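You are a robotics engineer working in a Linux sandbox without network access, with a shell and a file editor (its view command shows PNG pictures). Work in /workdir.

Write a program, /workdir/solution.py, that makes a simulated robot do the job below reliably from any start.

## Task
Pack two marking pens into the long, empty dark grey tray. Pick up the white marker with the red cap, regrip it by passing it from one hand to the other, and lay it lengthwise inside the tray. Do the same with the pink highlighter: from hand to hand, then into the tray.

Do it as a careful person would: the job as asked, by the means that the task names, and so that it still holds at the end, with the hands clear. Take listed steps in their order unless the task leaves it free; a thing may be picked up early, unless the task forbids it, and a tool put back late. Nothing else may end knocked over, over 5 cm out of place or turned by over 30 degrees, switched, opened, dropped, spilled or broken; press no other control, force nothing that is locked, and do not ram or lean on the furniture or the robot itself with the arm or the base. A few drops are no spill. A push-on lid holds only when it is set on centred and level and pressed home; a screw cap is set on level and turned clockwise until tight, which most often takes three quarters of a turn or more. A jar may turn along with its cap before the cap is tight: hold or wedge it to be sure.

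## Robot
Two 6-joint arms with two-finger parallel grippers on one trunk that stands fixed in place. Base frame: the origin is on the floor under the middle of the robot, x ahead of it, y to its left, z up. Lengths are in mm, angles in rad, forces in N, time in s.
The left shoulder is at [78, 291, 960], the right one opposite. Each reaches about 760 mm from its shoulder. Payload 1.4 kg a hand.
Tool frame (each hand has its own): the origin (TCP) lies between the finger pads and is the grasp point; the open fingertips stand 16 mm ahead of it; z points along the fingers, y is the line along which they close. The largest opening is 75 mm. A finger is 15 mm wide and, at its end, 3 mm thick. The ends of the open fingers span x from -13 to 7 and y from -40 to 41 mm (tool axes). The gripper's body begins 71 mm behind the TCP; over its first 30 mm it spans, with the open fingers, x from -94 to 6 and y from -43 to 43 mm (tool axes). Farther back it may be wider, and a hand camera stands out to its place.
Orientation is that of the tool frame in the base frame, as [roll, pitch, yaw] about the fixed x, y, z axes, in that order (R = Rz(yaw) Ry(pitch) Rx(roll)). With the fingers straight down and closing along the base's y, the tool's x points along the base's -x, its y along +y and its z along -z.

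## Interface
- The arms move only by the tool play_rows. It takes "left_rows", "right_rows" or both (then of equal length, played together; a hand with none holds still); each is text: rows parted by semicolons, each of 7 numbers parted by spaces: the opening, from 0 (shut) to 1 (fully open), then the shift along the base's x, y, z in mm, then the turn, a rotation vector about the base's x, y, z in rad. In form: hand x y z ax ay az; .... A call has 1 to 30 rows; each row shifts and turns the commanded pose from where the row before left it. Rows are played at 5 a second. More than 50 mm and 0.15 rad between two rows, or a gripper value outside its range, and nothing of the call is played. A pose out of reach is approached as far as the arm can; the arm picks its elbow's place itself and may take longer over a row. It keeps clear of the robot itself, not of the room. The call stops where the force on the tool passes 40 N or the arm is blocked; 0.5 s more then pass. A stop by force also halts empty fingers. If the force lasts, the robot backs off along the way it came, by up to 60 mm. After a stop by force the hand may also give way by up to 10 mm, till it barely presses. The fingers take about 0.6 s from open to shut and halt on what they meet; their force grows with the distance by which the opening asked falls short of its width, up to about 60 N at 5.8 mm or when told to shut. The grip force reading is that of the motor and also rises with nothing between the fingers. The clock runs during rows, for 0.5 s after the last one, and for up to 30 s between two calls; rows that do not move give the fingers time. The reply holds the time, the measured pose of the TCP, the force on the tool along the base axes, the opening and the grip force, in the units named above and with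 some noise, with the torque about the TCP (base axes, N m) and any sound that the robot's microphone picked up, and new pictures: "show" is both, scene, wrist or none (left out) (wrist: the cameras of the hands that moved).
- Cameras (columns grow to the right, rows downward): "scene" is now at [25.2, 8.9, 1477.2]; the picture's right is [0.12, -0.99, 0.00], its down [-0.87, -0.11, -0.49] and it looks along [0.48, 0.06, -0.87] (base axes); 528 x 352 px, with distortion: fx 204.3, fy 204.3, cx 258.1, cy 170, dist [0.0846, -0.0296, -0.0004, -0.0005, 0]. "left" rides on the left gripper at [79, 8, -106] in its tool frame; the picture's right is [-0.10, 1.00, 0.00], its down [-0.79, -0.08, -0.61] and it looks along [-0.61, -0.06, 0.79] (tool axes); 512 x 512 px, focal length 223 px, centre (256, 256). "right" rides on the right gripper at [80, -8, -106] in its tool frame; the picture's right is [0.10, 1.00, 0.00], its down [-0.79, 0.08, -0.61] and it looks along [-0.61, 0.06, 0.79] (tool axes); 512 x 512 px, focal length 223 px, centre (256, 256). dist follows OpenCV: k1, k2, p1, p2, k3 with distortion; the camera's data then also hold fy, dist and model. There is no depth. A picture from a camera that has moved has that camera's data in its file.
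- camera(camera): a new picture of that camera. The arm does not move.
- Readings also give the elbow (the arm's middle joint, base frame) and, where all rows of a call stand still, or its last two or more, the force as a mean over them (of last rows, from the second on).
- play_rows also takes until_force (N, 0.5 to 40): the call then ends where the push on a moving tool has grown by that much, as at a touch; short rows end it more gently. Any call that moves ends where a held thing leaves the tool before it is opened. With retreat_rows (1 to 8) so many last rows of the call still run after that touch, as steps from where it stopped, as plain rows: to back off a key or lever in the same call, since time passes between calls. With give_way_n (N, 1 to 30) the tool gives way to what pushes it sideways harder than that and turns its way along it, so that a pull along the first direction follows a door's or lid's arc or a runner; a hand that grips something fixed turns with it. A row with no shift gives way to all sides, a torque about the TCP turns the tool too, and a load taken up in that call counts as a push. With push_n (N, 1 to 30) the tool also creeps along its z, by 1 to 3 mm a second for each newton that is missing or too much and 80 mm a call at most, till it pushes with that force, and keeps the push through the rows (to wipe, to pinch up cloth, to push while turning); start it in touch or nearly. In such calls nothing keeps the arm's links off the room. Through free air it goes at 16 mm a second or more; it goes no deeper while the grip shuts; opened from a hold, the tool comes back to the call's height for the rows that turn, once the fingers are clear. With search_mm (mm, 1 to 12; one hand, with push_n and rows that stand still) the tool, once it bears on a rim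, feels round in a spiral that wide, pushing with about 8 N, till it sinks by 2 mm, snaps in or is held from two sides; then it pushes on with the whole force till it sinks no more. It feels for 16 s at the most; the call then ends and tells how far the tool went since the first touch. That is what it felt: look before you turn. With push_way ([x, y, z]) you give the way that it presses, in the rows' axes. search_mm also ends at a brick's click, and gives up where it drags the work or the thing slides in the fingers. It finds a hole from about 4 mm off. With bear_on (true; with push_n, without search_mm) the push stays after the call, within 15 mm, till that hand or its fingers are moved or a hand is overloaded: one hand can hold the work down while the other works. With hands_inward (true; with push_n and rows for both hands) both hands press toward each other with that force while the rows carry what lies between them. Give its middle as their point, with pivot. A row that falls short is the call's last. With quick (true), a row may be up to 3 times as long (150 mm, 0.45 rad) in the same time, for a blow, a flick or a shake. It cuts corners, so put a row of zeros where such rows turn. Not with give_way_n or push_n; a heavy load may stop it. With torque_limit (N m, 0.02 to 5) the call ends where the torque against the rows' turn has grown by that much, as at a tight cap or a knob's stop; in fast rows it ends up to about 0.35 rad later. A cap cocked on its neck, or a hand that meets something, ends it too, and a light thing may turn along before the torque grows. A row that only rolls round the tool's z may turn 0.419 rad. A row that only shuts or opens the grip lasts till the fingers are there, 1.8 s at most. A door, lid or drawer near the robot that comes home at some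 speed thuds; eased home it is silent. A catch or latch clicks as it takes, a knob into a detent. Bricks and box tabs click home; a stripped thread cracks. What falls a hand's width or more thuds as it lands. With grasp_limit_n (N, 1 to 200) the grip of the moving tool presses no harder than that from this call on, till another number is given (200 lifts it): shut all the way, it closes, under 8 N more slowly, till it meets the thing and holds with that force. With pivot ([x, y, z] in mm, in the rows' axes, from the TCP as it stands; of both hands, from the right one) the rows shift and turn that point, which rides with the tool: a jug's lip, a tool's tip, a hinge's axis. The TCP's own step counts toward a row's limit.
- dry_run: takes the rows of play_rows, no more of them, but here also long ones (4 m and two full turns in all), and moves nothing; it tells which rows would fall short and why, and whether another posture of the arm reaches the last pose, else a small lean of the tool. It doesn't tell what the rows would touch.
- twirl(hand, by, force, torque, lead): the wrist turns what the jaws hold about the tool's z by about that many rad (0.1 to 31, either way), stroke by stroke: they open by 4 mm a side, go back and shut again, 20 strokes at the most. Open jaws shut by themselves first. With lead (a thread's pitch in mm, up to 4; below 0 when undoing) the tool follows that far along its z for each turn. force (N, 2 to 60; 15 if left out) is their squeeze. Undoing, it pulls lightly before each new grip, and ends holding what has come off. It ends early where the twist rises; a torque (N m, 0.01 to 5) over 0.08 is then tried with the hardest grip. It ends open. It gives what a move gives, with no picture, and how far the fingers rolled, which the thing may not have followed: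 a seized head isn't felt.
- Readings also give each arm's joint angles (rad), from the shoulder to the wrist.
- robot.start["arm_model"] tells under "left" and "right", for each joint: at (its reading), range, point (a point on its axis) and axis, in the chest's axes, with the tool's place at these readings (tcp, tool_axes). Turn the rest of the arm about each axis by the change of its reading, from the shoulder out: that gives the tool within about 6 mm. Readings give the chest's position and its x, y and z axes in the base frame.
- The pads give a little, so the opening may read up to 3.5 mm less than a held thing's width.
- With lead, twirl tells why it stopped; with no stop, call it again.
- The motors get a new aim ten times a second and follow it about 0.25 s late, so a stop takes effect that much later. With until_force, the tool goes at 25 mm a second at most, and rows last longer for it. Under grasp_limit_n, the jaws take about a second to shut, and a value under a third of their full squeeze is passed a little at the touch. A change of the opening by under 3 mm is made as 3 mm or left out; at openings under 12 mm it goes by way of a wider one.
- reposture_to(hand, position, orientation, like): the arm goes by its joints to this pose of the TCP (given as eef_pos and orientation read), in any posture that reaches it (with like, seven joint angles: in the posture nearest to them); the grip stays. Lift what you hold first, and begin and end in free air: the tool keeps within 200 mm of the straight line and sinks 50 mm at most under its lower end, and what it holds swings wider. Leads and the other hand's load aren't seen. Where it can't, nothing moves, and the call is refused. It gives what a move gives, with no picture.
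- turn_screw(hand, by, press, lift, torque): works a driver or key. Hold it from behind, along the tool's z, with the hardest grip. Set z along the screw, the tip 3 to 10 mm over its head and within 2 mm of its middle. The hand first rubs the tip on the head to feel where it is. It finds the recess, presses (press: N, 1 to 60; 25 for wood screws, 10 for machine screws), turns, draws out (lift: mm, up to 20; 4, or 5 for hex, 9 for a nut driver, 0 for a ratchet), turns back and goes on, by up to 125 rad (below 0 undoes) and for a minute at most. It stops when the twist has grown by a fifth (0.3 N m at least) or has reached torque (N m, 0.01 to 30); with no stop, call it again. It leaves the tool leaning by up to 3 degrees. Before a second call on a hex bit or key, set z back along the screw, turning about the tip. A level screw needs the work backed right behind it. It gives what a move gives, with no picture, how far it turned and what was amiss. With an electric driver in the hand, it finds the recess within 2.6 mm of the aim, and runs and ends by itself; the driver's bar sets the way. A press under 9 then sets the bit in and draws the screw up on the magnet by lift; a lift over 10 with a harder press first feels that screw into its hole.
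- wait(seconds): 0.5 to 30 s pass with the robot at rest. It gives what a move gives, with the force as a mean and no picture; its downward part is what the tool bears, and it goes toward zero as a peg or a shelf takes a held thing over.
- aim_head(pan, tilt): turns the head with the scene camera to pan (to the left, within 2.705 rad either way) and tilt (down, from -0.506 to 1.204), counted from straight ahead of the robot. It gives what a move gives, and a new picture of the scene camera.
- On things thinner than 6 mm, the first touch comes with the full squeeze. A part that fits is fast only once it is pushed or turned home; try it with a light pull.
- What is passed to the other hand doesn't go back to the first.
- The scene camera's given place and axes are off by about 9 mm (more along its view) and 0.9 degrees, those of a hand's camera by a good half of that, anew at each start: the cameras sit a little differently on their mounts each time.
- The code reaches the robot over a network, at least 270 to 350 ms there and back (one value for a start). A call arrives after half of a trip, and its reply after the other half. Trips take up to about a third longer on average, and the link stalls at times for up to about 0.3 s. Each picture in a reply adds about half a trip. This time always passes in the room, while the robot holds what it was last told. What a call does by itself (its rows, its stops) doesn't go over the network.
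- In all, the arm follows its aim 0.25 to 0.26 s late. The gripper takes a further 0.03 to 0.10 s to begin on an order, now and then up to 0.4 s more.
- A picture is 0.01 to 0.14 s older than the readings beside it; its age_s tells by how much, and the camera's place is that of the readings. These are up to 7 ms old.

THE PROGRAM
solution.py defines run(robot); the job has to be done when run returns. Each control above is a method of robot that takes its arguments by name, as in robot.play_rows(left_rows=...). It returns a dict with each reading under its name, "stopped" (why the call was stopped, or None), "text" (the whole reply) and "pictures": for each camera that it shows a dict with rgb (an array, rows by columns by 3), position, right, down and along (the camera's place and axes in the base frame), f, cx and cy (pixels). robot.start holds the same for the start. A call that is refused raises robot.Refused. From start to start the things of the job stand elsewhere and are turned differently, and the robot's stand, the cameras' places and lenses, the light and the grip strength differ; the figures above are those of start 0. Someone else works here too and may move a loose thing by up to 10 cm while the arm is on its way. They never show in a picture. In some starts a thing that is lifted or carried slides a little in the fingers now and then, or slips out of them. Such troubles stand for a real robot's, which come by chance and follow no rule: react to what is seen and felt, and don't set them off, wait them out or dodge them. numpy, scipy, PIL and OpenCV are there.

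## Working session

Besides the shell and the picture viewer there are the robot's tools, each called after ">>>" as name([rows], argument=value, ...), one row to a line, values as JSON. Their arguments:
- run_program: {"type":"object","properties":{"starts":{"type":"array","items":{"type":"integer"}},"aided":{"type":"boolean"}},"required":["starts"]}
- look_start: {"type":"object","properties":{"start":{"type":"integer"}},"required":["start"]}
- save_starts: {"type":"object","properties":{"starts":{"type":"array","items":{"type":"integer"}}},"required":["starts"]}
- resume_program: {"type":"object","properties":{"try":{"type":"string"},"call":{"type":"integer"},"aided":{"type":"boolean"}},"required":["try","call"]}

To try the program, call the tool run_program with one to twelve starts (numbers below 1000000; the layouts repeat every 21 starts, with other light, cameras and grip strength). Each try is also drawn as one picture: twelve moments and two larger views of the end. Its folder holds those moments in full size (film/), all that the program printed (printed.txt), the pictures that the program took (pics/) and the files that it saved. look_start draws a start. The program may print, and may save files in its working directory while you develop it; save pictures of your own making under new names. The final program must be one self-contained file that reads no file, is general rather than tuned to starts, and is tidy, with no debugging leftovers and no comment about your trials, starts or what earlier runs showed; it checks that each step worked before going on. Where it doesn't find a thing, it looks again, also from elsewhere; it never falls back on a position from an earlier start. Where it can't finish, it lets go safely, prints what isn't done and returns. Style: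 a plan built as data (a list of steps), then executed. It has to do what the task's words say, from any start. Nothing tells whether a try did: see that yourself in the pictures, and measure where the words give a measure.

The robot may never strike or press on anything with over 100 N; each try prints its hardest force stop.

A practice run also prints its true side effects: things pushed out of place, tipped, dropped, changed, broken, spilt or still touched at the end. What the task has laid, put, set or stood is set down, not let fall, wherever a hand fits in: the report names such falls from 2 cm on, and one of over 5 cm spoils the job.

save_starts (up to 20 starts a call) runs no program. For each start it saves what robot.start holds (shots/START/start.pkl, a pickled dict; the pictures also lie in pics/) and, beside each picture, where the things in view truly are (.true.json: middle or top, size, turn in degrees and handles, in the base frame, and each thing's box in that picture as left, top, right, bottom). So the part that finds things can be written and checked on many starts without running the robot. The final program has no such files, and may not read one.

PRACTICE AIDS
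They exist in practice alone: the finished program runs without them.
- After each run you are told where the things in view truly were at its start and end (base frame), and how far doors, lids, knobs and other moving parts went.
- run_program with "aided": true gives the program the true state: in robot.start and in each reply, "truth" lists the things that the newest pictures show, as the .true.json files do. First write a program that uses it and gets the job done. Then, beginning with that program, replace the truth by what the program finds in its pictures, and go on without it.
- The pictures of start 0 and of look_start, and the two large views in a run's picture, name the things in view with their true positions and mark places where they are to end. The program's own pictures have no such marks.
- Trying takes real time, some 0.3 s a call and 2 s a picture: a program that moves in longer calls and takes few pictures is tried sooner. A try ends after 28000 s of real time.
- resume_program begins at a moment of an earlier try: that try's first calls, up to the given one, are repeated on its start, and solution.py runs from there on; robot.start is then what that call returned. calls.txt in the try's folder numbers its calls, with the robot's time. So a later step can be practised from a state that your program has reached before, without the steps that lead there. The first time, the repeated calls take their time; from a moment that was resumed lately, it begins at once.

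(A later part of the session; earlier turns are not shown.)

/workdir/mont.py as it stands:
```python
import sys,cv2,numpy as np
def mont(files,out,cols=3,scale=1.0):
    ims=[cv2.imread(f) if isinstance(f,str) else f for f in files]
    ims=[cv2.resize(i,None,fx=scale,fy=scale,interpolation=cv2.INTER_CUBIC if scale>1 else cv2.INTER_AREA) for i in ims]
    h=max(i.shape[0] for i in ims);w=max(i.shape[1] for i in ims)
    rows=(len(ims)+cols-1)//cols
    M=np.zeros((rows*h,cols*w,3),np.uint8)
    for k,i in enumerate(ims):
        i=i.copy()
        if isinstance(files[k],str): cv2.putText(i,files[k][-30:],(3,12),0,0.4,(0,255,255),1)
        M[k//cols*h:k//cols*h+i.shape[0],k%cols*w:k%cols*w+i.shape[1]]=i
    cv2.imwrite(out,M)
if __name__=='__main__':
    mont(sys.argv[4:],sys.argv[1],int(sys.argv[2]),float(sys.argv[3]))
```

```bash
cd /workdir; cat > kin.py <<'E'
import numpy as np,pickle
from scipy.spatial.transform import Rotation as Rot
np.set_printoptions(precision=3,suppress=True,linewidth=200)
class Kin:
    def __init__(s,m,chest=(0,0,960.)):
        s.idx=[i for i,r in enumerate(m['range']) if r[1]>r[0]]
        s.at=np.array(m['at'])[s.idx]; s.rng=np.array(m['range'])[s.idx]
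        s.pt=np.array(m['point'])[s.idx]+chest; s.ax=np.array(m['axis'])[s.idx]
        s.ax/=np.linalg.norm(s.ax,axis=1)[:,None]
        s.tcp=np.array(m['tcp'])+chest; s.R=Rot.from_matrix(np.array(m['tool_axes']).T).as_matrix()
    def fk(s,q,jac=False):
        R=np.eye(3);t=np.zeros(3);A=[];P=[]
        for i in range(6):
            A.append(R@s.ax[i]);P.append(R@s.pt[i]+t)
            a=s.ax[i];th=q[i]-s.at[i]
            K=np.array([[0,-a[2],a[1]],[a[2],0,-a[0]],[-a[1],a[0],0]])
            r=np.eye(3)+np.sin(th)*K+(1-np.cos(th))*K@K
            t=t+R@(s.pt[i]-r@s.pt[i]);R=R@r
        p=R@s.tcp+t;Rt=R@s.R
        if jac:
            A=np.array(A);P=np.array(P)
            return p,Rt,np.vstack([np.cross(A,p-P).T,A.T]),P
        return p,Rt
    def ik(s,p,R,q=None):
        q=s.at.copy() if q is None else q.copy()
        W=np.array([1,1,1,200,200,200.])
        for _ in range(60):
            pp,RR,J,_=s.fk(q,True)
            e=np.r_[p-pp,Rot.from_matrix(R@RR.T).as_rotvec()]*W
            if np.linalg.norm(e)<0.1:break
            J=J*W[:,None]
            d=np.linalg.solve(J.T@J+100*np.eye(6),J.T@e)
            q=np.clip(q+d*min(1,0.4/np.abs(d).max()),s.rng[:,0],s.rng[:,1])
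        return q,np.linalg.norm(e),min((q-s.rng[:,0]).min(),(s.rng[:,1]-q).min())
d=pickle.load(open('/workdir/shots/0/start.pkl','rb'))
K={h:Kin(d['arm_model'][h]) for h in ['left','right']}
def frame(x,z):
    z=np.array(z,float);z/=np.linalg.norm(z);x=np.array(x,float);x=x-z*(x@z);x/=np.linalg.norm(x)
    return np.c_[x,np.cross(z,x),z]
E
cat > t1.py <<'E'
from kin import *
import json
for s in range(20):
    d=pickle.load(open(f'shots/{s}/start.pkl','rb'))
    for h in ['left','right']:
        q=np.array(d[h+'_joint angles'])[K[h].idx]
        p,R=K[h].fk(q)
        Rm=Rot.from_euler('xyz',d[h+'_orientation']).as_matrix()
        c=d['pictures'][h]
        print(s,h,(p-d[h+'_eef_pos']).round(1),Rot.from_matrix(R@Rm.T).as_rotvec().round(3),(Rm.T@(c['position']-d[h+'_eef_pos'])).round(1),Rm.T@c['along'],Rm.T@c['right'],c['f'],c['cx'],c['cy'],c['rgb'].shape,c.get('dist'))
    c=d['pictures']['scene'];print('   ',c['position'],c['f'],c['cx'],c['cy'],c['dist'],c['rgb'].shape)
print()
for z in [766,820,880,940,1000]:
    print('z',z)
    for x in [300,400,500,550,600,650]:
        print(x,[ (lambda r: round(r[2],2) if r[1]<1 else -1)(K['right'].ik(np.array([x,y,z]),frame([-1,0,0],[0,0,-1]))).__float__() for y in [-400,-300,-200,-100,0,50,100,150,200]])
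E
python3 t1.py
```

```text
0 left [0.2 0.1 0.1] [-0.001 -0.001  0.001] [  79.8    7.9 -106. ] [-0.609 -0.06   0.791] [-0.098  0.995 -0.   ] 223.4 256.0 256.0 (512, 512, 3) None
0 right [0.2 0.3 0.3] [-0.001 -0.002  0.003] [  79.7   -7.9 -106.5] [-0.609  0.058  0.791] [0.098 0.995 0.002] 223.4 256.0 256.0 (512, 512, 3) None
    [  25.2    8.9 1477.2] 204.3 258.1 170.0 [ 0.085 -0.03  -0.    -0.001  0.   ] (352, 528, 3)
1 left [ 0.2  0.5 -0.1] [0.001 0.001 0.002] [  79.8    7.6 -106.1] [-0.608 -0.058  0.792] [-0.097  0.995 -0.002] 223.4 256.0 256.0 (512, 512, 3) None
1 right [-0.   0.4  0.1] [-0.001  0.001  0.   ] [  79.    -7.8 -106.7] [-0.607  0.061  0.792] [ 0.097  0.995 -0.002] 223.4 256.0 256.0 (512, 512, 3) None
    [  40.9  -11.8 1495.8] 226.4 258.1 170.0 [ 0.085 -0.03  -0.    -0.001  0.   ] (352, 528, 3)
2 left [-0.2 -0.1 -0.2] [ 0.001  0.001 -0.001] [  79.1    8.  -106.4] [-0.61  -0.059  0.79 ] [-0.097  0.995 -0.001] 223.4 256.0 256.0 (512, 512, 3) None
2 right [0.3 0.2 0.1] [-0.    -0.001 -0.   ] [  79.7   -7.6 -106.4] [-0.609  0.061  0.79 ] [ 0.099  0.995 -0.   ] 223.4 256.0 256.0 (512, 512, 3) None
    [  18.1  -10.5 1471.5] 205.6 258.1 170.0 [ 0.085 -0.03  -0.    -0.001  0.   ] (352, 528, 3)
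3 left [-0.   0.  -0.4] [ 0.001  0.001 -0.001] [  79.8    8.  -106. ] [-0.609 -0.058  0.791] [-0.096  0.995 -0.001] 223.4 256.0 256.0 (512, 512, 3) None
3 right [ 0.5 -0.2 -0.2] [-0.001 -0.001  0.001] [  79.1   -8.3 -106.5] [-0.609  0.061  0.791] [ 0.1    0.995 -0.   ] 223.4 256.0 256.0 (512, 512, 3) None
    [  30.2  -33.7 1489.9] 261.7 258.1 170.0 [ 0.085 -0.03  -0.    -0.001  0.   ] (352, 528, 3)
4 left [-0.2 -0.1 -0. ] [-0.    -0.001  0.   ] [  79.5    8.3 -106.1] [-0.61  -0.059  0.79 ] [-0.095  0.995  0.   ] 223.4 256.0 256.0 (512, 512, 3) None
4 right [ 0.2  0.1 -0.3] [ 0.001  0.    -0.   ] [  79.7   -7.6 -106.6] [-0.609  0.062  0.79 ] [ 0.099  0.995 -0.001] 223.4 256.0 256.0 (512, 512, 3) None
    [  12.1  -17.  1468.3] 219.2 258.1 170.0 [ 0.085 -0.03  -0.    -0.001  0.   ] (352, 528, 3)
5 left [ 0.  -0.2  0.2] [-0.001 -0.001 -0.001] [  79.7    8.2 -106.3] [-0.61  -0.058  0.79 ] [-0.097  0.995 -0.001] 223.4 256.0 256.0 (512, 512, 3) None
5 right [ 0.1 -0.   0. ] [ 0.001  0.    -0.   ] [  79.4   -8.2 -106.7] [-0.61   0.063  0.79 ] [ 0.099  0.995 -0.002] 223.4 256.0 256.0 (512, 512, 3) None
    [  31.5   -3.2 1483.1] 215.5 258.1 170.0 [ 0.085 -0.03  -0.    -0.001  0.   ] (352, 528, 3)
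6 left [-0.3  0.3 -0.1] [-0.     0.001 -0.001] [  79.     7.7 -106.1] [-0.61  -0.058  0.79 ] [-0.097  0.995 -0.002] 223.4 256.0 256.0 (512, 512, 3) None
6 right [ 0.1  0.3 -0.1] [-0.     0.001  0.   ] [  79.5   -7.4 -106.6] [-0.609  0.062  0.79 ] [ 0.099  0.995 -0.002] 223.4 256.0 256.0 (512, 512, 3) None
    [  25.6  -14.8 1478.6] 260.6 258.1 170.0 [ 0.085 -0.03  -0.    -0.001  0.   ] (352, 528, 3)
7 left [ 0.1 -0.1  0.1] [-0.    -0.003 -0.001] [  79.7    7.5 -106.1] [-0.609 -0.061  0.79 ] [-0.098  0.995  0.001] 223.4 256.0 256.0 (512, 512, 3) None
7 right [-0.2  0.1  0. ] [ 0.  0. -0.] [  79.5   -7.5 -106.4] [-0.61   0.059  0.79 ] [0.097 0.995 0.001] 223.4 256.0 256.0 (512, 512, 3) None
    [  20.8  -29.7 1478.6] 224.0 258.1 170.0 [ 0.085 -0.03  -0.    -0.001  0.   ] (352, 528, 3)
8 left [-0.2 -0.1  0.1] [-0.001  0.     0.   ] [  79.2    7.7 -106.6] [-0.61  -0.061  0.79 ] [-0.099  0.995  0.001] 223.4 256.0 256.0 (512, 512, 3) None
8 right [ 0.2  0.3 -0.1] [ 0.001  0.    -0.001] [  79.5   -7.  -106.7] [-0.61   0.059  0.79 ] [0.096 0.995 0.   ] 223.4 256.0 256.0 (512, 512, 3) None
    [  21.   -15.2 1474.5] 218.4 258.1 170.0 [ 0.085 -0.03  -0.    -0.001  0.   ] (352, 528, 3)
9 left [-0.1 -0.1  0.5] [-0.001  0.     0.   ] [  79.7    8.3 -106.2] [-0.609 -0.06   0.791] [-0.098  0.995  0.001] 223.4 256.0 256.0 (512, 512, 3) None
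9 right [-0.  -0.1  0.5] [-0.001 -0.002 -0.001] [  79.6   -8.1 -106.8] [-0.61   0.059  0.79 ] [0.097 0.995 0.001] 223.4 256.0 256.0 (512, 512, 3) None
    [  26.1  -18.6 1479.9] 251.5 258.1 170.0 [ 0.085 -0.03  -0.    -0.001  0.   ] (352, 528, 3)
10 left [-0.2  0.2 -0.1] [ 0.001  0.001 -0.001] [  80.     8.  -106.2] [-0.61  -0.058  0.79 ] [-0.096  0.995 -0.001] 223.4 256.0 256.0 (512, 512, 3) None
10 right [-0.4 -0.2  0.2] [ 0.     0.001 -0.   ] [  79.1   -8.3 -106.8] [-0.609  0.061  0.79 ] [ 0.099  0.995 -0.001] 223.4 256.0 256.0 (512, 512, 3) None
    [  28.8   30.9 1486.9] 211.7 258.1 170.0 [ 0.085 -0.03  -0.    -0.001  0.   ] (352, 528, 3)
11 left [ 0.4 -0.1  0. ] [-0.001 -0.001 -0.001] [  79.2    7.7 -106.4] [-0.608 -0.06   0.792] [-0.098  0.995 -0.   ] 223.4 256.0 256.0 (512, 512, 3) None
11 right [-0.1 -0.2 -0.1] [ 0.    -0.001 -0.   ] [  79.7   -7.8 -106.3] [-0.608  0.06   0.791] [ 0.096  0.995 -0.001] 223.4 256.0 256.0 (512, 512, 3) None
    [  20.3    2.6 1472.6] 241.0 258.1 170.0 [ 0.085 -0.03  -0.    -0.001  0.   ] (352, 528, 3)
12 left [ 0.   0.1 -0. ] [ 0.001  0.001 -0.002] [  79.8    8.  -106.1] [-0.609 -0.06   0.791] [-0.098  0.995 -0.   ] 223.4 256.0 256.0 (512, 512, 3) None
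12 right [0.2 0.1 0.5] [ 0.001 -0.001  0.   ] [  79.2   -8.1 -106.7] [-0.61  0.06  0.79] [0.099 0.995 0.001] 223.4 256.0 256.0 (512, 512, 3) None
    [  25.5  -16.6 1478.8] 255.1 258.1 170.0 [ 0.085 -0.03  -0.    -0.001  0.   ] (352, 528, 3)
13 left [-0.1  0.3  0.1] [ 0.001 -0.001 -0.001] [  79.2    7.9 -106.2] [-0.609 -0.06   0.791] [-0.098  0.995 -0.   ] 223.4 256.0 256.0 (512, 512, 3) None
13 right [ 0.3  0.3 -0. ] [ 0.    -0.001  0.001] [  80.1   -7.8 -106.4] [-0.609  0.06   0.791] [ 0.097  0.995 -0.   ] 223.4 256.0 256.0 (512, 512, 3) None
    [  20.4  -25.7 1476.8] 205.3 258.1 170.0 [ 0.085 -0.03  -0.    -0.001  0.   ] (352, 528, 3)
14 left [0.3 0.  0. ] [ 0.001 -0.    -0.001] [  79.7    8.  -106.4] [-0.609 -0.06   0.791] [-0.099  0.995 -0.001] 223.4 256.0 256.0 (512, 512, 3) None
14 right [-0.2  0.3 -0.3] [0.001 0.001 0.002] [  79.5   -8.1 -106.5] [-0.611  0.06   0.79 ] [0.098 0.995 0.   ] 223.4 256.0 256.0 (512, 512, 3) None
    [  39.1    7.6 1492.7] 256.6 258.1 170.0 [ 0.085 -0.03  -0.    -0.001  0.   ] (352, 528, 3)
15 left [-0.2 -0.1  0.2] [ 0. -0.  0.] [  79.2    7.4 -106.4] [-0.608 -0.059  0.792] [-0.097  0.995 -0.001] 223.4 256.0 256.0 (512, 512, 3) None
15 right [-0.3  0.5 -0.5] [ 0.002  0.002 -0.   ] [  79.6   -7.7 -106.3] [-0.608  0.059  0.791] [0.097 0.995 0.   ] 223.4 256.0 256.0 (512, 512, 3) None
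    [  28.3    5.6 1480. ] 207.2 258.1 170.0 [ 0.085 -0.03  -0.    -0.001  0.   ] (352, 528, 3)
16 left [-0.  -0.  -0.2] [ 0.001 -0.     0.001] [  79.6    8.3 -106.5] [-0.611 -0.059  0.79 ] [-0.097  0.995 -0.001] 223.4 256.0 256.0 (512, 512, 3) None
16 right [-0.1  0.1 -0. ] [ 0.001  0.002 -0.   ] [  79.6   -8.4 -107.1] [-0.609  0.059  0.791] [0.097 0.995 0.   ] 223.4 256.0 256.0 (512, 512, 3) None
    [  36.6   -9.7 1489.7] 265.5 258.1 170.0 [ 0.085 -0.03  -0.    -0.001  0.   ] (352, 528, 3)
17 left [-0.2 -0.3  0.2] [-0.002 -0.002 -0.002] [  79.6    8.4 -106. ] [-0.611 -0.062  0.79 ] [-0.098  0.995  0.002] 223.4 256.0 256.0 (512, 512, 3) None
17 right [ 0.3 -0.3  0.2] [-0.001 -0.    -0.001] [  79.6   -8.  -106.6] [-0.61   0.058  0.79 ] [0.097 0.995 0.002] 223.4 256.0 256.0 (512, 512, 3) None
    [  27.6  -28.7 1484.6] 206.2 258.1 170.0 [ 0.085 -0.03  -0.    -0.001  0.   ] (352, 528, 3)
18 left [-0.2 -0.3  0.3] [-0.001 -0.001  0.   ] [  79.6    8.  -106.2] [-0.609 -0.06   0.791] [-0.099  0.995 -0.   ] 223.4 256.0 256.0 (512, 512, 3) None
18 right [-0.1  0.1 -0.4] [ 0.     0.001 -0.   ] [  79.5   -7.9 -106.5] [-0.609  0.058  0.791] [0.095 0.996 0.001] 223.4 256.0 256.0 (512, 512, 3) None
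    [  20.3    7.3 1462.9] 210.2 258.1 170.0 [ 0.085 -0.03  -0.    -0.001  0.   ] (352, 528, 3)
19 left [-0.   0.3 -0.7] [ 0.001  0.001 -0.001] [  79.     7.8 -106.2] [-0.608 -0.06   0.791] [-0.097  0.995  0.   ] 223.4 256.0 256.0 (512, 512, 3) None
19 right [0.1 0.2 0.3] [ 0.001 -0.    -0.   ] [  79.7   -7.9 -106.6] [-0.608  0.061  0.792] [ 0.098  0.995 -0.001] 223.4 256.0 256.0 (512, 512, 3) None
    [  37.4  -15.9 1491.9] 226.8 258.1 170.0 [ 0.085 -0.03  -0.    -0.001  0.   ] (352, 528, 3)

z 766
300 [0.84, 0.76, 0.84, 0.97, 0.8, 0.69, 0.53, 0.21, -1.0]
400 [0.85, 0.88, 0.85, 0.75, 0.55, 0.36, -1.0, -1.0, -1.0]
500 [0.51, 0.56, 0.51, 0.32, -1.0, -1.0, -1.0, -1.0, -1.0]
550 [-1.0, 0.15, -1.0, -1.0, -1.0, -1.0, -1.0, -1.0, -1.0]
600 [-1.0, -1.0, -1.0, -1.0, -1.0, -1.0, -1.0, -1.0, -1.0]
650 [-1.0, -1.0, -1.0, -1.0, -1.0, -1.0, -1.0, -1.0, -1.0]
z 820
300 [0.85, 0.83, 0.85, 0.78, 0.64, 0.53, 0.38, -1.0, -1.0]
400 [0.68, 0.71, 0.68, 0.59, 0.39, 0.17, -1.0, -1.0, -1.0]
500 [0.36, 0.41, 0.36, 0.11, -1.0, -1.0, -1.0, -1.0, -1.0]
550 [-1.0, -1.0, -1.0, -1.0, -1.0, -1.0, -1.0, -1.0, -1.0]
600 [-1.0, -1.0, -1.0, -1.0, -1.0, -1.0, -1.0, -1.0, -1.0]
650 [-1.0, -1.0, -1.0, -1.0, -1.0, -1.0, -1.0, -1.0, -1.0]
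z 880
300 [0.61, 0.62, 0.61, 0.56, 0.44, 0.33, 0.16, -1.0, -1.0]
400 [0.48, 0.5, 0.48, 0.39, 0.18, -1.0, -1.0, -1.0, -1.0]
500 [0.13, 0.2, 0.13, -1.0, -1.0, -1.0, -1.0, -1.0, -1.0]
550 [-1.0, -1.0, -1.0, -1.0, -1.0, -1.0, -1.0, -1.0, -1.0]
600 [-1.0, -1.0, -1.0, -1.0, -1.0, -1.0, -1.0, -1.0, -1.0]
650 [-1.0, -1.0, -1.0, -1.0, -1.0, -1.0, -1.0, -1.0, -1.0]
z 940
300 [0.37, 0.38, 0.37, 0.33, 0.22, 0.1, -1.0, -1.0, -1.0]
400 [0.25, 0.28, 0.25, 0.16, -1.0, -1.0, -1.0, -1.0, -1.0]
500 [-1.0, -1.0, -1.0, -1.0, -1.0, -1.0, -1.0, -1.0, -1.0]
550 [-1.0, -1.0, -1.0, -1.0, -1.0, -1.0, -1.0, -1.0, -1.0]
600 [-1.0, -1.0, -1.0, -1.0, -1.0, -1.0, -1.0, -1.0, -1.0]
650 [-1.0, -1.0, -1.0, -1.0, -1.0, -1.0, -1.0, -1.0, -1.0]
z 1000
300 [0.13, 0.14, 0.13, 0.1, -1.0, -1.0, -1.0, -1.0, -1.0]
400 [0.01, 0.03, 0.0, -1.0, -1.0, -1.0, -1.0, -1.0, -1.0]
500 [-1.0, -1.0, -1.0, -1.0, -1.0, -1.0, -1.0, -1.0, -1.0]
550 [-1.0, -1.0, -1.0, -1.0, -1.0, -1.0, -1.0, -1.0, -1.0]
600 [-1.0, -1.0, -1.0, -1.0, -1.0, -1.0, -1.0, -1.0, -1.0]
650 [-1.0, -1.0, -1.0, -1.0, -1.0, -1.0, -1.0, -1.0, -1.0]
```

```bash
cd /workdir; cat > explib.py <<'E'
import numpy as np,pickle,os
from scipy.spatial.transform import Rotation as Rot
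np.set_printoptions(precision=2,suppress=True,linewidth=200)
class Kin:
    def __init__(s,m,chest=(0,0,960.)):
        s.idx=[i for i,r in enumerate(m['range']) if r[1]>r[0]]
        s.at=np.array(m['at'])[s.idx]; s.rng=np.array(m['range'])[s.idx]
        s.pt=np.array(m['point'])[s.idx]+chest; s.ax=np.array(m['axis'])[s.idx]
        s.ax/=np.linalg.norm(s.ax,axis=1)[:,None]
        s.tcp=np.array(m['tcp'])+chest; s.R=Rot.from_matrix(np.array(m['tool_axes']).T).as_matrix()
    def fk(s,q,jac=False):
        R=np.eye(3);t=np.zeros(3);A=[];P=[]
        for i in range(6):
            A.append(R@s.ax[i]);P.append(R@s.pt[i]+t)
            a=s.ax[i];th=q[i]-s.at[i]
            K=np.array([[0,-a[2],a[1]],[a[2],0,-a[0]],[-a[1],a[0],0]])
            r=np.eye(3)+np.sin(th)*K+(1-np.cos(th))*K@K
            t=t+R@(s.pt[i]-r@s.pt[i]);R=R@r
        p=R@s.tcp+t;Rt=R@s.R
        if jac:
            A=np.array(A);P=np.array(P)
            return p,Rt,np.vstack([np.cross(A,p-P).T,A.T]),P
        return p,Rt
    def ik(s,p,R,q=None):
        q=s.at.copy() if q is None else q.copy()
        W=np.array([1,1,1,200,200,200.])
        for _ in range(60):
            pp,RR,J,_=s.fk(q,True)
            e=np.r_[p-pp,Rot.from_matrix(R@RR.T).as_rotvec()]*W
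            if np.linalg.norm(e)<0.1:break
            J=J*W[:,None]
            d=np.linalg.solve(J.T@J+100*np.eye(6),J.T@e)
            q=np.clip(q+d*min(1,0.4/np.abs(d).max()),s.rng[:,0],s.rng[:,1])
        return q,np.linalg.norm(e),min((q-s.rng[:,0]).min(),(s.rng[:,1]-q).min())
def frame(x,z):
    z=np.array(z,float);z/=np.linalg.norm(z);x=np.array(x,float);x=x-z*(x@z);x/=np.linalg.norm(x)
    return np.c_[x,np.cross(z,x),z]
H=('left','right')
class X:
    def __init__(s,robot):
        s.r=robot;s.last=robot.start;s.K={h:Kin(robot.start['arm_model'][h]) for h in H}
        s.g={h:1.0 for h in H};s.log=[('start',robot.start)]
        s.cmd={h:s.pose(h) for h in H}
    def pose(s,h): return np.array(s.last[h+'_eef_pos'],float),Rot.from_euler('xyz',s.last[h+'_orientation']).as_matrix()
    def q(s,h): return np.array(s.last[h+'_joint angles'])[s.K[h].idx]
    def rec(s,tag,r,hs=H):
        s.last={**s.last,**r};s.log.append((tag,r))
        for h in hs:
            p,R=s.pose(h)
            print(len(s.log)-1,tag,h[0],'t',r.get('time'),p,'off',p-s.cmd[h][0],np.degrees(Rot.from_matrix(R@s.cmd[h][1].T).as_rotvec()),'F',s.last[h+'_force'],'gap',s.last[h+'_finger_gap'],s.last[h+'_grip_force'],r['stopped'])
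        return r
    def go(s,tag,T,g=None,step=30,show=None,hold=1,joint=False,**kw):
        if g: s.g.update(g)
        n=1
        for h,(p,R) in T.items():
            p0,R0=s.cmd[h]
            n=max(n,np.linalg.norm(p-p0)/step,Rot.from_matrix(R@R0.T).magnitude()/0.11)
        n=int(np.ceil(n));rows={}
        for h,(p,R) in T.items():
            p=np.array(p,float)
            p0,R0=s.cmd[h]
            d=np.r_[p-p0,Rot.from_matrix(R@R0.T).as_rotvec()]/n
            rows[h+'_rows']=';'.join(' '.join('%.4f'%v for v in [s.g[h],*r]) for r in [d]*n+[d*0]*hold)
            s.cmd[h]=(p,R)
            ik=s.K[h].ik(p,R,s.q(h))
            if ik[1]>1: print('IK!',h,ik)
        if show: kw['show']=show
        return s.rec(tag,s.r.play_rows(**rows,**kw),list(T))
    def thing(s,name):
        for tag,r in s.log[::-1]:
            t=r.get('truth')
            if t:
                if isinstance(t,dict): t=t.get('things',[])
                for k in t:
                    if k['name']==name: return k
    def save(s): pickle.dump(s.log,open('log.pkl','wb'))
E
cat > e1.py <<'E'
def run(robot):
    x=X(robot)
    print(os.getcwd(),os.path.exists('/workdir/kin.py'))
    print(robot.start['truth'])
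    try:
        D=frame([-1,0,0],[0,0,-1])
        for g in [0.6,0.25,0.0,1.0]:
            r=x.go('g',{h:x.cmd[h] for h in H},{h:g for h in H},show='wrist',hold=3)
        print(r['text'])
        x.go('side',{'left':([300,430,950],D),'right':([300,-430,950],D)})
        r=x.rec('head',robot.aim_head(pan=0,tilt=0.95));print(r['text'])
        m=x.thing('marker pen');c=np.array(m['centre']);a=np.radians(m['yaw']);u=np.array([np.cos(a),np.sin(a),0])
        if u[0]>0:u=-u
        R=frame(u,[0,0,-1]);p=c-30*u
        x.go('above',{'right':(p+[-20,0,120],R)},show='both')
        x.go('above',{'right':(p+[0,0,60],R)},show='wrist',g={'right':0.6})
        x.go('above',{'right':(p+[0,0,30],R)},show='wrist')
        for z in [24,20,16,13,10,7,4,1,-2,-5,-8,-5,-2,1,4,7,10]:
            x.go('down',{'right':(p+[0,0,z],R)},hold=3)
        x.go('up',{'right':(p+[0,0,40],R)},hold=3)
        r=x.go('touch',{'right':(p+[0,0,-10],R)},step=4,until_force=6,show='wrist');print(r['text'])
        x.go('still',{'right':x.cmd['right']},hold=3)
        x.cmd['right']=(x.pose('right')[0],R)
        x.go('back',{'right':(x.cmd['right'][0]+[0,0,2],R)},hold=3)
        r=x.go('close',{'right':x.cmd['right']},{'right':0},hold=5,show='wrist');print(r['text'])
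        x.go('lift',{'right':(p+[0,0,70],R)},show='both')
        s,c=np.sin(1.0),np.cos(1.0)
        RA=frame([-1,0,0],[0,s,-c]);RB=frame([-1,0,0],[0,-s,-c])
        pA=np.array([480,0,860.]);pB=pA+[-65,0,0]
        x.go('pres',{'right':(pA,RA),'left':(pB-RB[:,2]*200,RB)},show='both')
        x.go('near',{'left':(pB-RB[:,2]*110,RB)},show='both')
        x.go('near',{'right':(pA,RA),'left':(pB-RB[:,2]*55,RB)},show='both')
        r=x.rec('cam',robot.camera(camera='left'));print(r['text'],r.keys())
        print(robot.dry_run(left_rows='1 400 0 0 0 0 0'))
    finally:
        x.save()
E
cat explib.py e1.py > solution.py
```

```text
(no output)
```

>>> run_program(starts=[1], aided=true)

```text
start 1: the program ran to its end; ended at 69 s after 37 calls; force stops 0; side effects: none; picture: runs/003_start1/film.png
truly, at the start (base frame, mm): marker pen middle [504.0, -264.0, 759.0], turned 61.0 degrees; craft stick tray middle [486.0, -15.0, 759.0], turned 4.0 degrees; highlighter middle [455.0, 134.0, 758.0], turned -117.0 degrees
truly, at the end (base frame, mm): marker pen middle [536.0, -332.0, 760.0], turned 58.0 degrees; craft stick tray middle [486.0, -15.0, 759.0], turned 4.0 degrees; highlighter middle [455.0, 134.0, 758.0], turned -117.0 degrees; battery tester middle [725.0, -85.0, 767.0], turned -90.0 degrees; target box middle [783.0, 130.0, 851.0], turned -90.0 degrees; battery tray middle [710.0, -230.0, 760.0], turned -90.0 degrees; 9 volt adapter middle [722.0, 295.0, 776.0], turned -90.0 degrees; dead battery tub middle [810.0, -230.0, 770.0], turned -90.0 degrees; battery charger middle [870.0, -85.0, 766.0], turned -90.0 degrees
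truly, parts that move: top drawer unit drawer slides from 0 (shut) to 455 (open) mm: 0 at the start, 0 to 0 on the way, 0 at the end; test button slides from 0 (shut) to 2 (open) mm: -0 at the start, -0 to -0 on the way, -0 at the end
.3, -2.0] gap 0.0 41.1 None
33 pres l t 64.1 [412.9 169.9 972.8] off [-2.1   1.61  4.74] [ 0.6  -0.12 -0.21] F [-2.9, 0.3, -0.7] gap 75.1 0.0 None
34 near l t 66.2 [417.   93.1 927.5] off [2.   0.54 8.07] [-0.32 -0.8   0.09] F [1.0, 1.0, 1.5] gap 75.1 0.1 None
35 near r t 68.0 [483.1  -0.9 850. ] off [  3.1  -0.9 -10. ] [-1.51  0.58 -0.77] F [7.4, 1.3, -2.6] gap 0.0 41.6 None
35 near l t 68.0 [415.1  45.9 897.5] off [ 0.1  -0.38  7.78] [-0.26 -0.57 -0.09] F [-2.7, 1.2, 0.4] gap 75.1 0.1 None
36 cam l t None [415.1  45.9 897.5] off [ 0.1  -0.38  7.78] [-0.26 -0.57 -0.09] F [-2.7, 1.2, 0.4] gap 75.1 0.1 None
36 cam r t None [483.1  -0.9 850. ] off [  3.1  -0.9 -10. ] [-1.51  0.58 -0.77] F [7.4, 1.3, -2.6] gap 0.0 41.6 None
taken dict_keys(['stopped', 'text', 'taken', 'truth', 'pictures'])
{'stopped': None, 'text': "left hand would fall short: row 1 (row 1: the arm can't take that pose from this posture; short by 260.0 mm and 0.0 rad; no clear posture reaches the last pose from here)", 'left hand would fall short': "row 1 (row 1: the arm can't take that pose from this posture; short by 260.0 mm and 0.0 rad; no clear posture reaches the last pose from here)", 'truth': [{'name': 'marker pen', 'centre': [536.0, -332.0, 760.0], 'size': [135.0, 20.0, 18.0], 'yaw': 58.0, 'tilt': 90, 'foot_top_z': [749.0, 771.0]}, {'name': 'craft stick tray', 'centre': [486.0, -15.0, 759.0], 'size': [175.0, 100.0, 18.0], 'yaw': 4.0, 'tilt': 0, 'foot_top_z': [750.0, 768.0]}, {'name': 'highlighter', 'centre': [455.0, 134.0, 758.0], 'size': [122.0, 17.0, 17.0], 'yaw':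 -117.0, 'tilt': 0, 'foot_top_z': [750.0, 767.0]}, {'name': 'battery tester', 'centre': [725.0, -85.0, 767.0], 'size': [75.0, 105.0, 34.0], 'yaw': -90.0, 'tilt': 0, 'foot_top_z': [750.0, 784.0]}, {'name': 'target box', 'centre': [783.0, 130.0, 851.0], 'size': [240.0, 220.0, 203.0], 'yaw': -90.0, 'tilt': 0, 'foot_top_z': [750.0, 953.0]}, {'name': 'battery tray', 'centre': [710.0, -230.0, 760.0], 'size': [130.0, 75.0, 20.0], 'yaw': -90.0, 'tilt': 0, 'foot_top_z': [750.0, 770.0]}, {'name': '9 volt adapter', 'centre': [722.0, 295.0, 776.0], 'size': [45.0, 70.0, 46.0], 'yaw': -90.0, 'tilt': 0, 'foot_top_z': [753.0, 799.0]}, {'name': 'dead battery tub', 'centre': [810.0, -230.0, 770.0], 'size': [80.0, 75.0, 40.0], 'yaw': -90.0, 'tilt': 0, 'foot_top_z': [750.0, 790.0]}, {'name': 'battery charger', 'centre': [870.0, -85.0, 766.0], 'size': [85.0, 85.0, 32.0], 'yaw': -90.0, 'tilt': 0, 'foot_top_z': [750.0, 782.0]}], 'pictures': {}}
```

```bash
cd /workdir; ls runs/003_start1 runs/003_start1/pics | head -80; cat runs/003_start1/printed.txt | cut -c1-260
```

```text
runs/003_start1:
calls.txt
film
film.png
log.pkl
pics
printed.txt
solution.py

runs/003_start1/pics:
000_left.json
000_left.png
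000_right.json
000_right.png
000_scene.json
000_scene.png
001_left.json
001_left.png
001_right.json
001_right.png
002_left.json
002_left.png
002_right.json
002_right.png
003_left.json
003_left.png
003_right.json
003_right.png
005_left.json
005_left.png
005_right.json
005_right.png
008_scene.json
008_scene.png
009_right.json
009_right.png
009_scene.json
009_scene.png
010_right.json
010_right.png
011_right.json
011_right.png
035_right.json
035_right.png
039_right.json
039_right.png
041_right.json
041_right.png
041_scene.json
041_scene.png
042_left.json
042_left.png
042_right.json
042_right.png
042_scene.json
042_scene.png
043_left.json
043_left.png
043_scene.json
043_scene.png
044_left.json
044_left.png
044_right.json
044_right.png
044_scene.json
044_scene.png
045_left.json
045_left.png
/workdir/runs/003_start1 True
[{'name': 'marker pen', 'centre': [504.0, -264.0, 759.0], 'size': [135.0, 20.0, 18.0], 'yaw': 61.0, 'tilt': 0, 'foot_top_z': [750.0, 768.0]}, {'name': 'craft stick tray', 'centre': [486.0, -15.0, 759.0], 'size': [175.0, 100.0, 18.0], 'yaw': 4.0, 'tilt': 0, 'fo
1 g l t 1.7 [ 300.4  146.5 1011.3] off [0.1 0.2 0. ] [0.   0.   0.11] F [0.1, -0.6, -0.4] gap 44.9 0.1 None
1 g r t 1.7 [ 258.5 -471.4  994.8] off [0.2 0.1 0. ] [0.   0.   0.11] F [0.0, 0.0, 0.2] gap 44.9 0.1 None
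2 g l t 3.9 [ 300.4  146.5 1011.3] off [0.1 0.2 0. ] [0.   0.   0.11] F [0.8, -0.2, -0.6] gap 19.1 0.0 None
2 g r t 3.9 [ 258.5 -471.4  994.8] off [0.2 0.1 0. ] [0.   0.   0.11] F [-0.1, -0.5, 0.6] gap 19.1 0.1 None
3 g l t 6.0 [ 300.4  146.5 1011.3] off [0.1 0.2 0. ] [0.   0.   0.11] F [-1.1, 0.4, -0.2] gap 0.0 43.2 None
3 g r t 6.0 [ 258.6 -471.3  994.8] off [0.3 0.2 0. ] [0.   0.   0.11] F [1.4, 0.2, 0.2] gap 0.0 43.1 None
4 g l t 8.4 [ 300.4  146.5 1011.3] off [0.1 0.2 0. ] [0.   0.   0.11] F [-0.5, 0.5, 1.2] gap 75.1 0.1 None
4 g r t 8.4 [ 258.6 -471.3  994.8] off [0.3 0.2 0. ] [0.   0.   0.11] F [-0.6, -0.2, -1.0] gap 75.1 0.0 None
time: 8.4
left_eef_pos: [300.4, 146.5, 1011.3]
left_orientation: [3.138, 0.004, 3.138]
left_force: [-0.5, 0.5, 1.2]
left_mean force: [0.07, 0.17, -0.22]
left_torque: [-0.02, 0.02, 0.01]
left_finger_gap: 75.1
left_grip_force: 0.1
left_joint angles: [0.497, 0.202, 0.0, 1.478, 1.461, 1.576, 0.494]
left_elbow: [124.1, 264.9, 1219.0]
right_eef_pos: [258.6, -471.3, 994.8]
right_orientation: [-3.128, -0.003, -3.138]
right_force: [-0.6, -0.2, -1.0]
right_mean force: [0.02, 0.1, 0.06]
right_torque: [0.01, 0.0, -0.01]
right_finger_gap: 75.1
right_grip_force: 0.0
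right_joint angles: [-0.606, 0.089, 0.0, 1.674, 1.374, 1.585, -0.609]
right_elbow: [96.3, -324.9, 1223.0]
left joints allow a turn about the tool's z of: [2.618, -1.571]
right joints allow a turn about the tool's z of: [2.793, -1.396]
chest position: [-0.0, 0.0, 960.0]
chest axes: [[1.0, 0.0, 0.0], [0.0, 1.0, 0.0], [0.0, 0.0, 1.0]]
head pan, tilt: [-0.136, 0.833]
5 side l t 11.8 [297.6 430.1 952.6] off [-2.4  0.1  2.6] [0.21 0.17 0.32] F [-3.0, -1.4, -1.7] gap 75.1 0.0 None
5 side r t 11.8 [ 301.  -431.4  953.5] off [ 1.  -1.4  3.5] [-0.61 -0.17  0.09] F [-0.2, -1.1, 0.9] gap 75.1 0.1 None
6 head l t 13.2 [297.7 430.1 952.6] off [-2.3  0.1  2.6] [0.21 0.17 0.32] F [-3.5, -2.5, -1.3] gap 75.1 0.0 None
6 head r t 13.2 [ 301.  -431.4  953.4] off [ 1.  -1.4  3.4] [-0.61 -0.17  0.09] F [0.0, -0.6, 0.9] gap 75.1 0.1 None
time: 13.2
left_eef_pos: [297.7, 430.1, 952.6]
left_orientation: [3.138, -0.003, -3.136]
left_force: [-3.5, -2.5, -1.3]
left_torque: [0.03, 0.01, 0.04]
left_finger_gap: 75.1
left_grip_force: 0.0
left_joint angles: [-0.431, 0.152, 0.0, 1.772, 1.22, 1.576, -0.426]
left_elbow: [114.0, 324.8, 1221.1]
right_eef_pos: [301.0, -431.4, 953.4]
right_orientation: [-3.131, 0.003, -3.14]
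right_force: [0.0, -0.6, 0.9]
right_torque: [0.0, 0.04, 0.03]
right_finger_gap: 75.1
right_grip_force: 0.1
right_joint angles: [-0.428, 0.155, 0.0, 1.761, 1.216, 1.58, -0.429]
right_elbow: [116.1, -324.9, 1221.0]
chest position: [-0.0, 0.0, 960.0]
chest axes: [[1.0, 0.0, 0.0], [0.0, 1.0, 0.0], [0.0, 0.0, 1.0]]
head pan, tilt: [-0.002, 0.949]
7 above r t 16.4 [ 499.5 -239.1  881.9] off [ 0.96 -1.34  2.9 ] [ 0.35 -0.43 -0.52] F [-7.2, -2.1, -1.2] gap 75.1 0.1 None
8 above r t 18.4 [ 518.3 -236.   822.5] off [-0.24  1.76  3.5 ] [ 0.22 -0.08 -0.29] F [-7.3, -1.8, 0.6] gap 44.9 0.1 None
9 above r t 19.8 [ 520.9 -237.3  795.8] off [2.36 0.46 6.8 ] [ 0.29 -0.66 -0.18] F [0.6, -0.3, 1.0] gap 44.9 0.0 None
10 down r t 21.6 [ 520.8 -237.2  790.2] off [2.26 0.56 7.2 ] [ 0.29 -0.66 -0.18] F [-0.8, -0.4, 1.5] gap 44.9 0.1 None
11 down r t 23.2 [ 521.2 -237.   785.1] off [2.66 0.76 6.1 ] [ 0.29 -0.66 -0.18] F [-1.7, -0.8, 1.6] gap 44.9 0.1 None
12 down r t 25.0 [ 520.8 -236.5  781.4] off [2.26 1.26 6.4 ] [ 0.3  -0.53 -0.12] F [0.4, -0.4, 0.9] gap 44.9 0.0 None
13 down r t 26.6 [ 520.7 -236.7  778.1] off [2.16 1.06 6.1 ] [ 0.29 -0.66 -0.12] F [1.4, -0.8, 1.5] gap 44.9 0.2 None
14 down r t 28.3 [ 519.8 -236.7  774.7] off [1.26 1.06 5.7 ] [ 0.25 -0.37 -0.12] F [-3.3, -0.6, 1.4] gap 44.9 0.0 None
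15 down r t 29.9 [ 520.  -236.5  770.8] off [1.46 1.26 4.8 ] [ 0.21 -0.22 -0.12] F [-3.0, -0.6, -0.3] gap 44.9 0.0 None
16 down r t 31.6 [ 521.5 -236.3  769.1] off [2.96 1.46 6.1 ] [ 0.32 -0.61 -0.12] F [-1.2, -0.4, 1.0] gap 44.9 0.2 None
17 down r t 33.2 [ 522.  -235.8  767.4] off [3.46 1.96 7.4 ] [ 0.26 -0.71 -0.12] F [-0.8, -0.3, 2.7] gap 44.9 0.2 None
18 down r t 34.9 [ 522.1 -235.6  767.1] off [ 3.56  2.16 10.1 ] [ 0.26 -0.71 -0.12] F [-2.2, -0.8, 2.8] gap 44.9 0.1 None
19 down r t 36.5 [ 522.7 -235.7  767. ] off [ 4.16  2.06 13.  ] [ 0.31 -0.86 -0.12] F [2.4, 0.8, 3.5] gap 44.9 0.1 None
20 down r t 38.2 [ 522.6 -235.4  766.6] off [ 4.06  2.36 15.6 ] [ 0.31 -0.86 -0.01] F [-1.0, -0.8, 4.4] gap 44.9 0.1 None
21 down r t 39.9 [ 522.6 -235.9  766.9] off [ 4.06  1.86 12.9 ] [ 0.21 -0.81 -0.06] F [-1.3, 0.4, 4.5] gap 44.9 0.0 None
22 down r t 41.5 [ 522.4 -235.7  767.2] off [ 3.86  2.06 10.2 ] [ 0.21 -0.81 -0.06] F [1.0, 0.2, 3.8] gap 44.9 0.1 None
23 down r t 43.2 [ 522.  -236.7  767.5] off [3.46 1.06 7.5 ] [ 0.21 -0.68 -0.06] F [-4.2, -0.9, 2.3] gap 44.9 0.1 None
24 down r t 44.8 [ 521.7 -235.8  767.8] off [3.16 1.96 4.8 ] [ 0.21 -0.68 -0.01] F [-1.7, -1.0, 1.4] gap 44.9 0.1 None
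25 down r t 46.5 [ 521.5 -235.8  768.1] off [2.96 1.96 2.1 ] [ 0.21 -0.68 -0.01] F [-0.4, -0.8, 1.4] gap 44.9 0.1 None
26 down r t 48.1 [ 519.6 -236.7  769.1] off [1.06 1.06 0.1 ] [ 0.05 -0.26 -0.12] F [-4.9, -2.1, 0.3] gap 44.9 0.1 None
27 up r t 49.7 [ 514.1 -237.2  786.1] off [ -4.44   0.56 -12.9 ] [-0.33  1.53 -0.01] F [0.1, -0.4, -2.3] gap 44.9 0.0 None
28 touch r t 52.7 [ 521.2 -235.9  770.6] off [ 2.66  1.86 21.6 ] [ 0.17 -0.52 -0.12] F [-3.0, -1.5, 0.0] gap 44.9 0.1 stopped in row 11 (right hand): the force on the tool changed by as much as was asked; the commanded pose now lies on the row's line, as far a
time: 52.7
left_eef_pos: [298.8, 430.7, 952.9]
left_orientation: [3.136, 0.0, -3.136]
left_force: [-0.1, -0.3, 0.8]
left_torque: [0.02, -0.02, -0.02]
left_finger_gap: 75.1
left_grip_force: 0.0
left_joint angles: [-0.431, 0.154, 0.0, 1.766, 1.22, 1.576, -0.426]
left_elbow: [114.9, 325.0, 1220.9]
right_eef_pos: [521.2, -235.9, 770.6]
right_orientation: [-3.135, 0.007, -2.079]
right_force: [-3.0, -1.5, 0.0]
right_torque: [-0.01, 0.01, -0.06]
right_finger_gap: 44.9
right_grip_force: 0.1
right_joint angles: [0.209, 1.065, 0.0, 1.056, 1.011, 1.569, -0.853]
right_elbow: [305.1, -248.2, 1088.1]
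right joints allow a turn about the tool's z of: [2.967, -1.222]
chest position: [-0.0, 0.0, 960.0]
chest axes: [[1.0, 0.0, 0.0], [0.0, 1.0, 0.0], [0.0, 0.0, 1.0]]
head pan, tilt: [0.0, 0.949]
stopped in row 11 (right hand): the force on the tool changed by as much as was asked; the commanded pose now lies on the row's line, as far along as the tool got
29 still r t 54.5 [ 521.2 -235.6  770.6] off [ 2.66  2.16 21.6 ] [ 0.17 -0.52 -0.12] F [0.2, 0.1, -0.5] gap 44.9 0.0 None
30 back r t 56.2 [ 520.4 -236.1  770.8] off [-0.8 -0.5 -1.8] [ 0.09 -0.42 -0.12] F [-2.1, -0.4, -0.9] gap 44.9 0.1 None
31 close r t 58.5 [ 520.7 -235.8  769.6] off [-0.5 -0.2 -3. ] [ 0.07 -0.47 -0.12] F [5.1, 0.8, -1.0] gap 0.0 41.2 None
time: 58.5
left_eef_pos: [298.9, 430.6, 952.9]
left_orientation: [3.136, 0.0, -3.138]
left_force: [-0.5, -0.1, -0.2]
left_mean force: [0.06, -0.23, -0.08]
left_torque: [-0.02, 0.02, -0.03]
left_finger_gap: 75.1
left_grip_force: 0.0
left_joint angles: [-0.431, 0.154, 0.0, 1.766, 1.22, 1.576, -0.426]
left_elbow: [114.9, 325.0, 1220.9]
right_eef_pos: [520.7, -235.8, 769.6]
right_orientation: [-3.135, 0.005, -2.079]
right_force: [5.1, 0.8, -1.0]
right_mean force: [4.84, 0.7, -0.91]
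right_torque: [0.04, 0.01, -0.01]
right_finger_gap: 0.0
right_grip_force: 41.2
right_joint angles: [0.209, 1.065, 0.0, 1.059, 1.009, 1.571, -0.853]
right_elbow: [305.1, -248.2, 1088.1]
right joints allow a turn about the tool's z of: [2.967, -1.222]
chest position: [-0.0, 0.0, 960.0]
chest axes: [[1.0, 0.0, 0.0], [0.0, 1.0, 0.0], [0.0, 0.0, 1.0]]
head pan, tilt: [0.0, 0.949]
32 lift r t 60.1 [ 520.4 -236.4  819.4] off [ 1.86  1.36 -9.6 ] [ 0.06 -0.14 -0.12] F [-0.5, -0.9, -1.0] gap 0.0 41.1 None
33 pres r t 64.1 [485.7  -0.3 851.4] off [ 5.7 -0.3 -8.6] [-1.57  0.13 -0.89] F [10.7, 1.3, -2.0] gap 0.0 41.1 None
33 pres l t 64.1 [412.9 169.9 972.8] off [-2.1   1.61  4.74] [ 0.6  -0.12 -0.21] F [-2.9, 0.3, -0.7] gap 75.1 0.0 None
34 near l t 66.2 [417.   93.1 927.5] off [2.   0.54 8.07] [-0.32 -0.8   0.09] F [1.0, 1.0, 1.5] gap 75.1 0.1 None
35 near r t 68.0 [483.1  -0.9 850. ] off [  3.1  -0.9 -10. ] [-1.51  0.58 -0.77] F [7.4, 1.3, -2.6] gap 0.0 41.6 None
35 near l t 68.0 [415.1  45.9 897.5] off [ 0.1  -0.38  7.78] [-0.26 -0.57 -0.09] F [-2.7, 1.2, 0.4] gap 75.1 0.1 None
36 cam l t None [415.1  45.9 897.5] off [ 0.1  -0.38  7.78] [-0.26 -0.57 -0.09] F [-2.7, 1.2, 0.4] gap 75.1 0.1 None
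36 cam r t None [483.1  -0.9 850. ] off [  3.1  -0.9 -10. ] [-1.51  0.58 -0.77] F [7.4, 1.3, -2.6] gap 0.0 41.6 None
taken dict_keys(['stopped', 'text', 'taken', 'truth', 'pictures'])
{'stopped': None, 'text': "left hand would fall short: row 1 (row 1: the arm can't take that pose from this posture; short by 260.0 mm and 0.0 rad; no clear posture reaches the last pose from here)", 'left hand would fall short': "row 1 (row 1: the arm can't t
```

View /workdir/runs/003_start1/film.png

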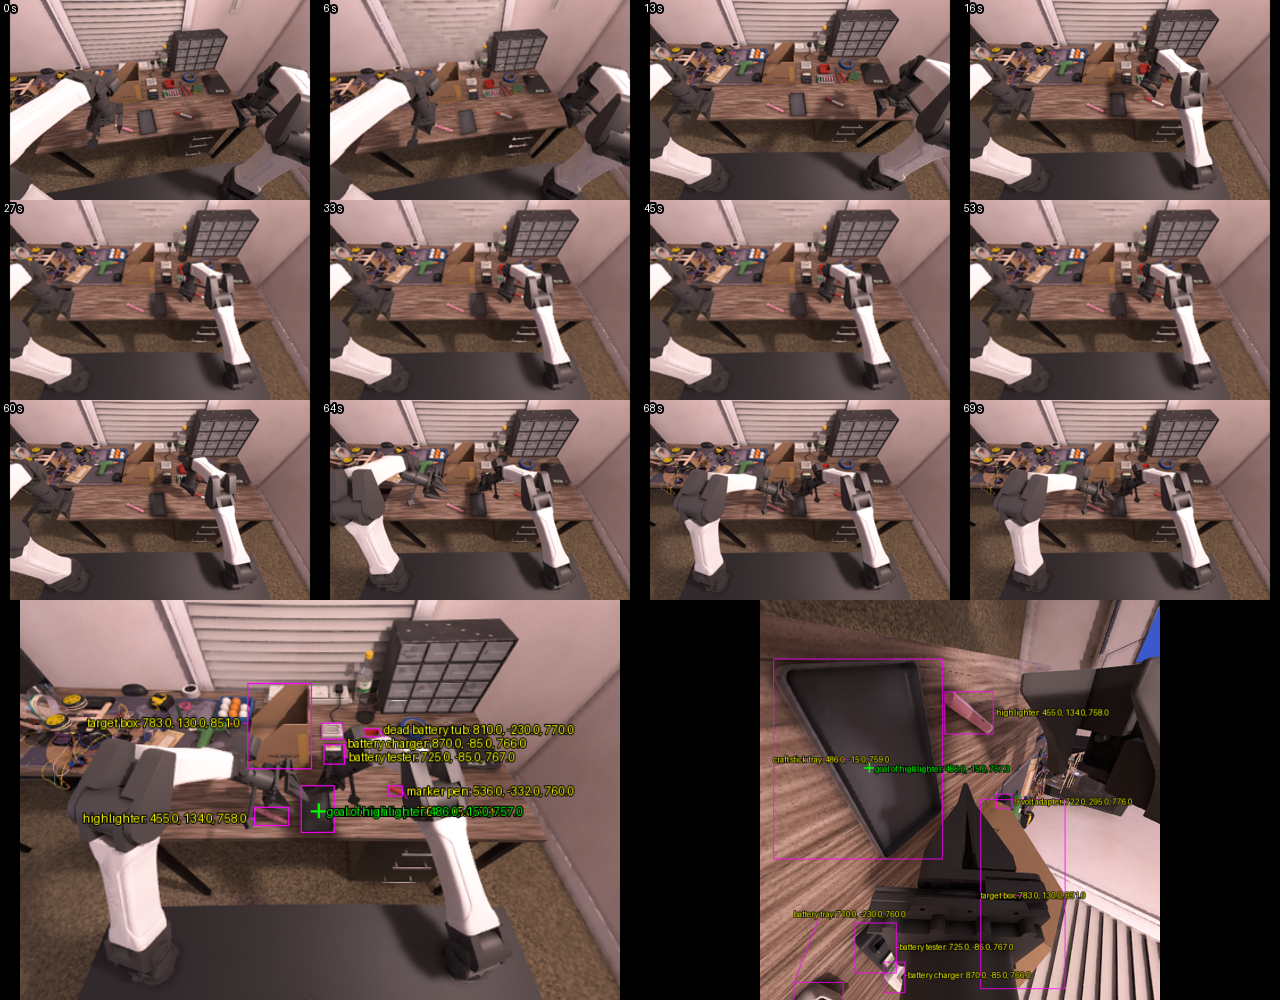

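```bash
cd /workdir; P=runs/003_start1/pics; python3 mont.py v/a.png 3 1 $P/009_right.png $P/010_right.png $P/011_right.png $P/035_right.png $P/039_right.png $P/008_scene.png;  python3 mont.py v/b.png 3 1 $P/001_right.png $P/002_right.png $P/003_right.png $P/043_left.png $P/044_left.png $P/044_right.png; python3 -c "
import pickle
L=pickle.load(open('runs/003_start1/log.pkl','rb'))
for i,(t,r) in enumerate(L):
    print(i,t,[(k['centre'],k.get('yaw'),k.get('tilt')) for k in r.get('truth',[]) if 'marker' in k['name']])
"; cat runs/003_start1/calls.txt | cut -c1-150 | head -20
```

```text
0 start [([504.0, -264.0, 759.0], 61.0, 0)]
1 g [([504.0, -264.0, 759.0], 61.0, 0)]
2 g [([504.0, -264.0, 759.0], 61.0, 0)]
3 g [([504.0, -264.0, 759.0], 61.0, 0)]
4 g [([504.0, -264.0, 759.0], 61.0, 0)]
5 side [([504.0, -264.0, 759.0], 61.0, 0)]
6 head [([504.0, -264.0, 759.0], 61.0, 0)]
7 above [([504.0, -264.0, 759.0], 61.0, 0)]
8 above [([536.0, -326.0, 760.0], 59.0, 38)]
9 above [([536.0, -332.0, 760.0], 58.0, 90)]
10 down [([536.0, -332.0, 760.0], 58.0, 90)]
11 down [([536.0, -332.0, 760.0], 58.0, 90)]
12 down [([536.0, -332.0, 760.0], 58.0, 90)]
13 down [([536.0, -332.0, 760.0], 58.0, 90)]
14 down [([536.0, -332.0, 760.0], 58.0, 90)]
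15 down [([536.0, -332.0, 760.0], 58.0, 90)]
16 down [([536.0, -332.0, 760.0], 58.0, 90)]
17 down [([536.0, -332.0, 760.0], 58.0, 90)]
18 down [([536.0, -332.0, 760.0], 58.0, 90)]
19 down [([536.0, -332.0, 760.0], 58.0, 90)]
20 down [([536.0, -332.0, 760.0], 58.0, 90)]
21 down [([536.0, -332.0, 760.0], 58.0, 90)]
22 down [([536.0, -332.0, 760.0], 58.0, 90)]
23 down [([536.0, -332.0, 760.0], 58.0, 90)]
24 down [([536.0, -332.0, 760.0], 58.0, 90)]
25 down [([536.0, -332.0, 760.0], 58.0, 90)]
26 down [([536.0, -332.0, 760.0], 58.0, 90)]
27 up [([536.0, -332.0, 760.0], 58.0, 90)]
28 touch [([536.0, -332.0, 760.0], 58.0, 90)]
29 still [([536.0, -332.0, 760.0], 58.0, 90)]
30 back [([536.0, -332.0, 760.0], 58.0, 90)]
31 close [([536.0, -332.0, 760.0], 58.0, 90)]
32 lift [([536.0, -332.0, 760.0], 58.0, 90)]
33 pres [([536.0, -332.0, 760.0], 58.0, 90)]
34 near [([536.0, -332.0, 760.0], 58.0, 90)]
35 near [([536.0, -332.0, 760.0], 58.0, 90)]
36 cam [([536.0, -332.0, 760.0], 58.0, 90)]
1 1.7 s play_rows
2 3.9 s play_rows
3 6.0 s play_rows
4 8.4 s play_rows
5 11.8 s play_rows
6 13.2 s aim_head
7 16.4 s play_rows
8 18.4 s play_rows
9 19.8 s play_rows
10 21.6 s play_rows
11 23.2 s play_rows
12 25.0 s play_rows
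13 26.6 s play_rows
14 28.3 s play_rows
15 29.9 s play_rows
16 31.6 s play_rows
17 33.2 s play_rows
18 34.9 s play_rows
19 36.5 s play_rows
20 38.2 s play_rows
```

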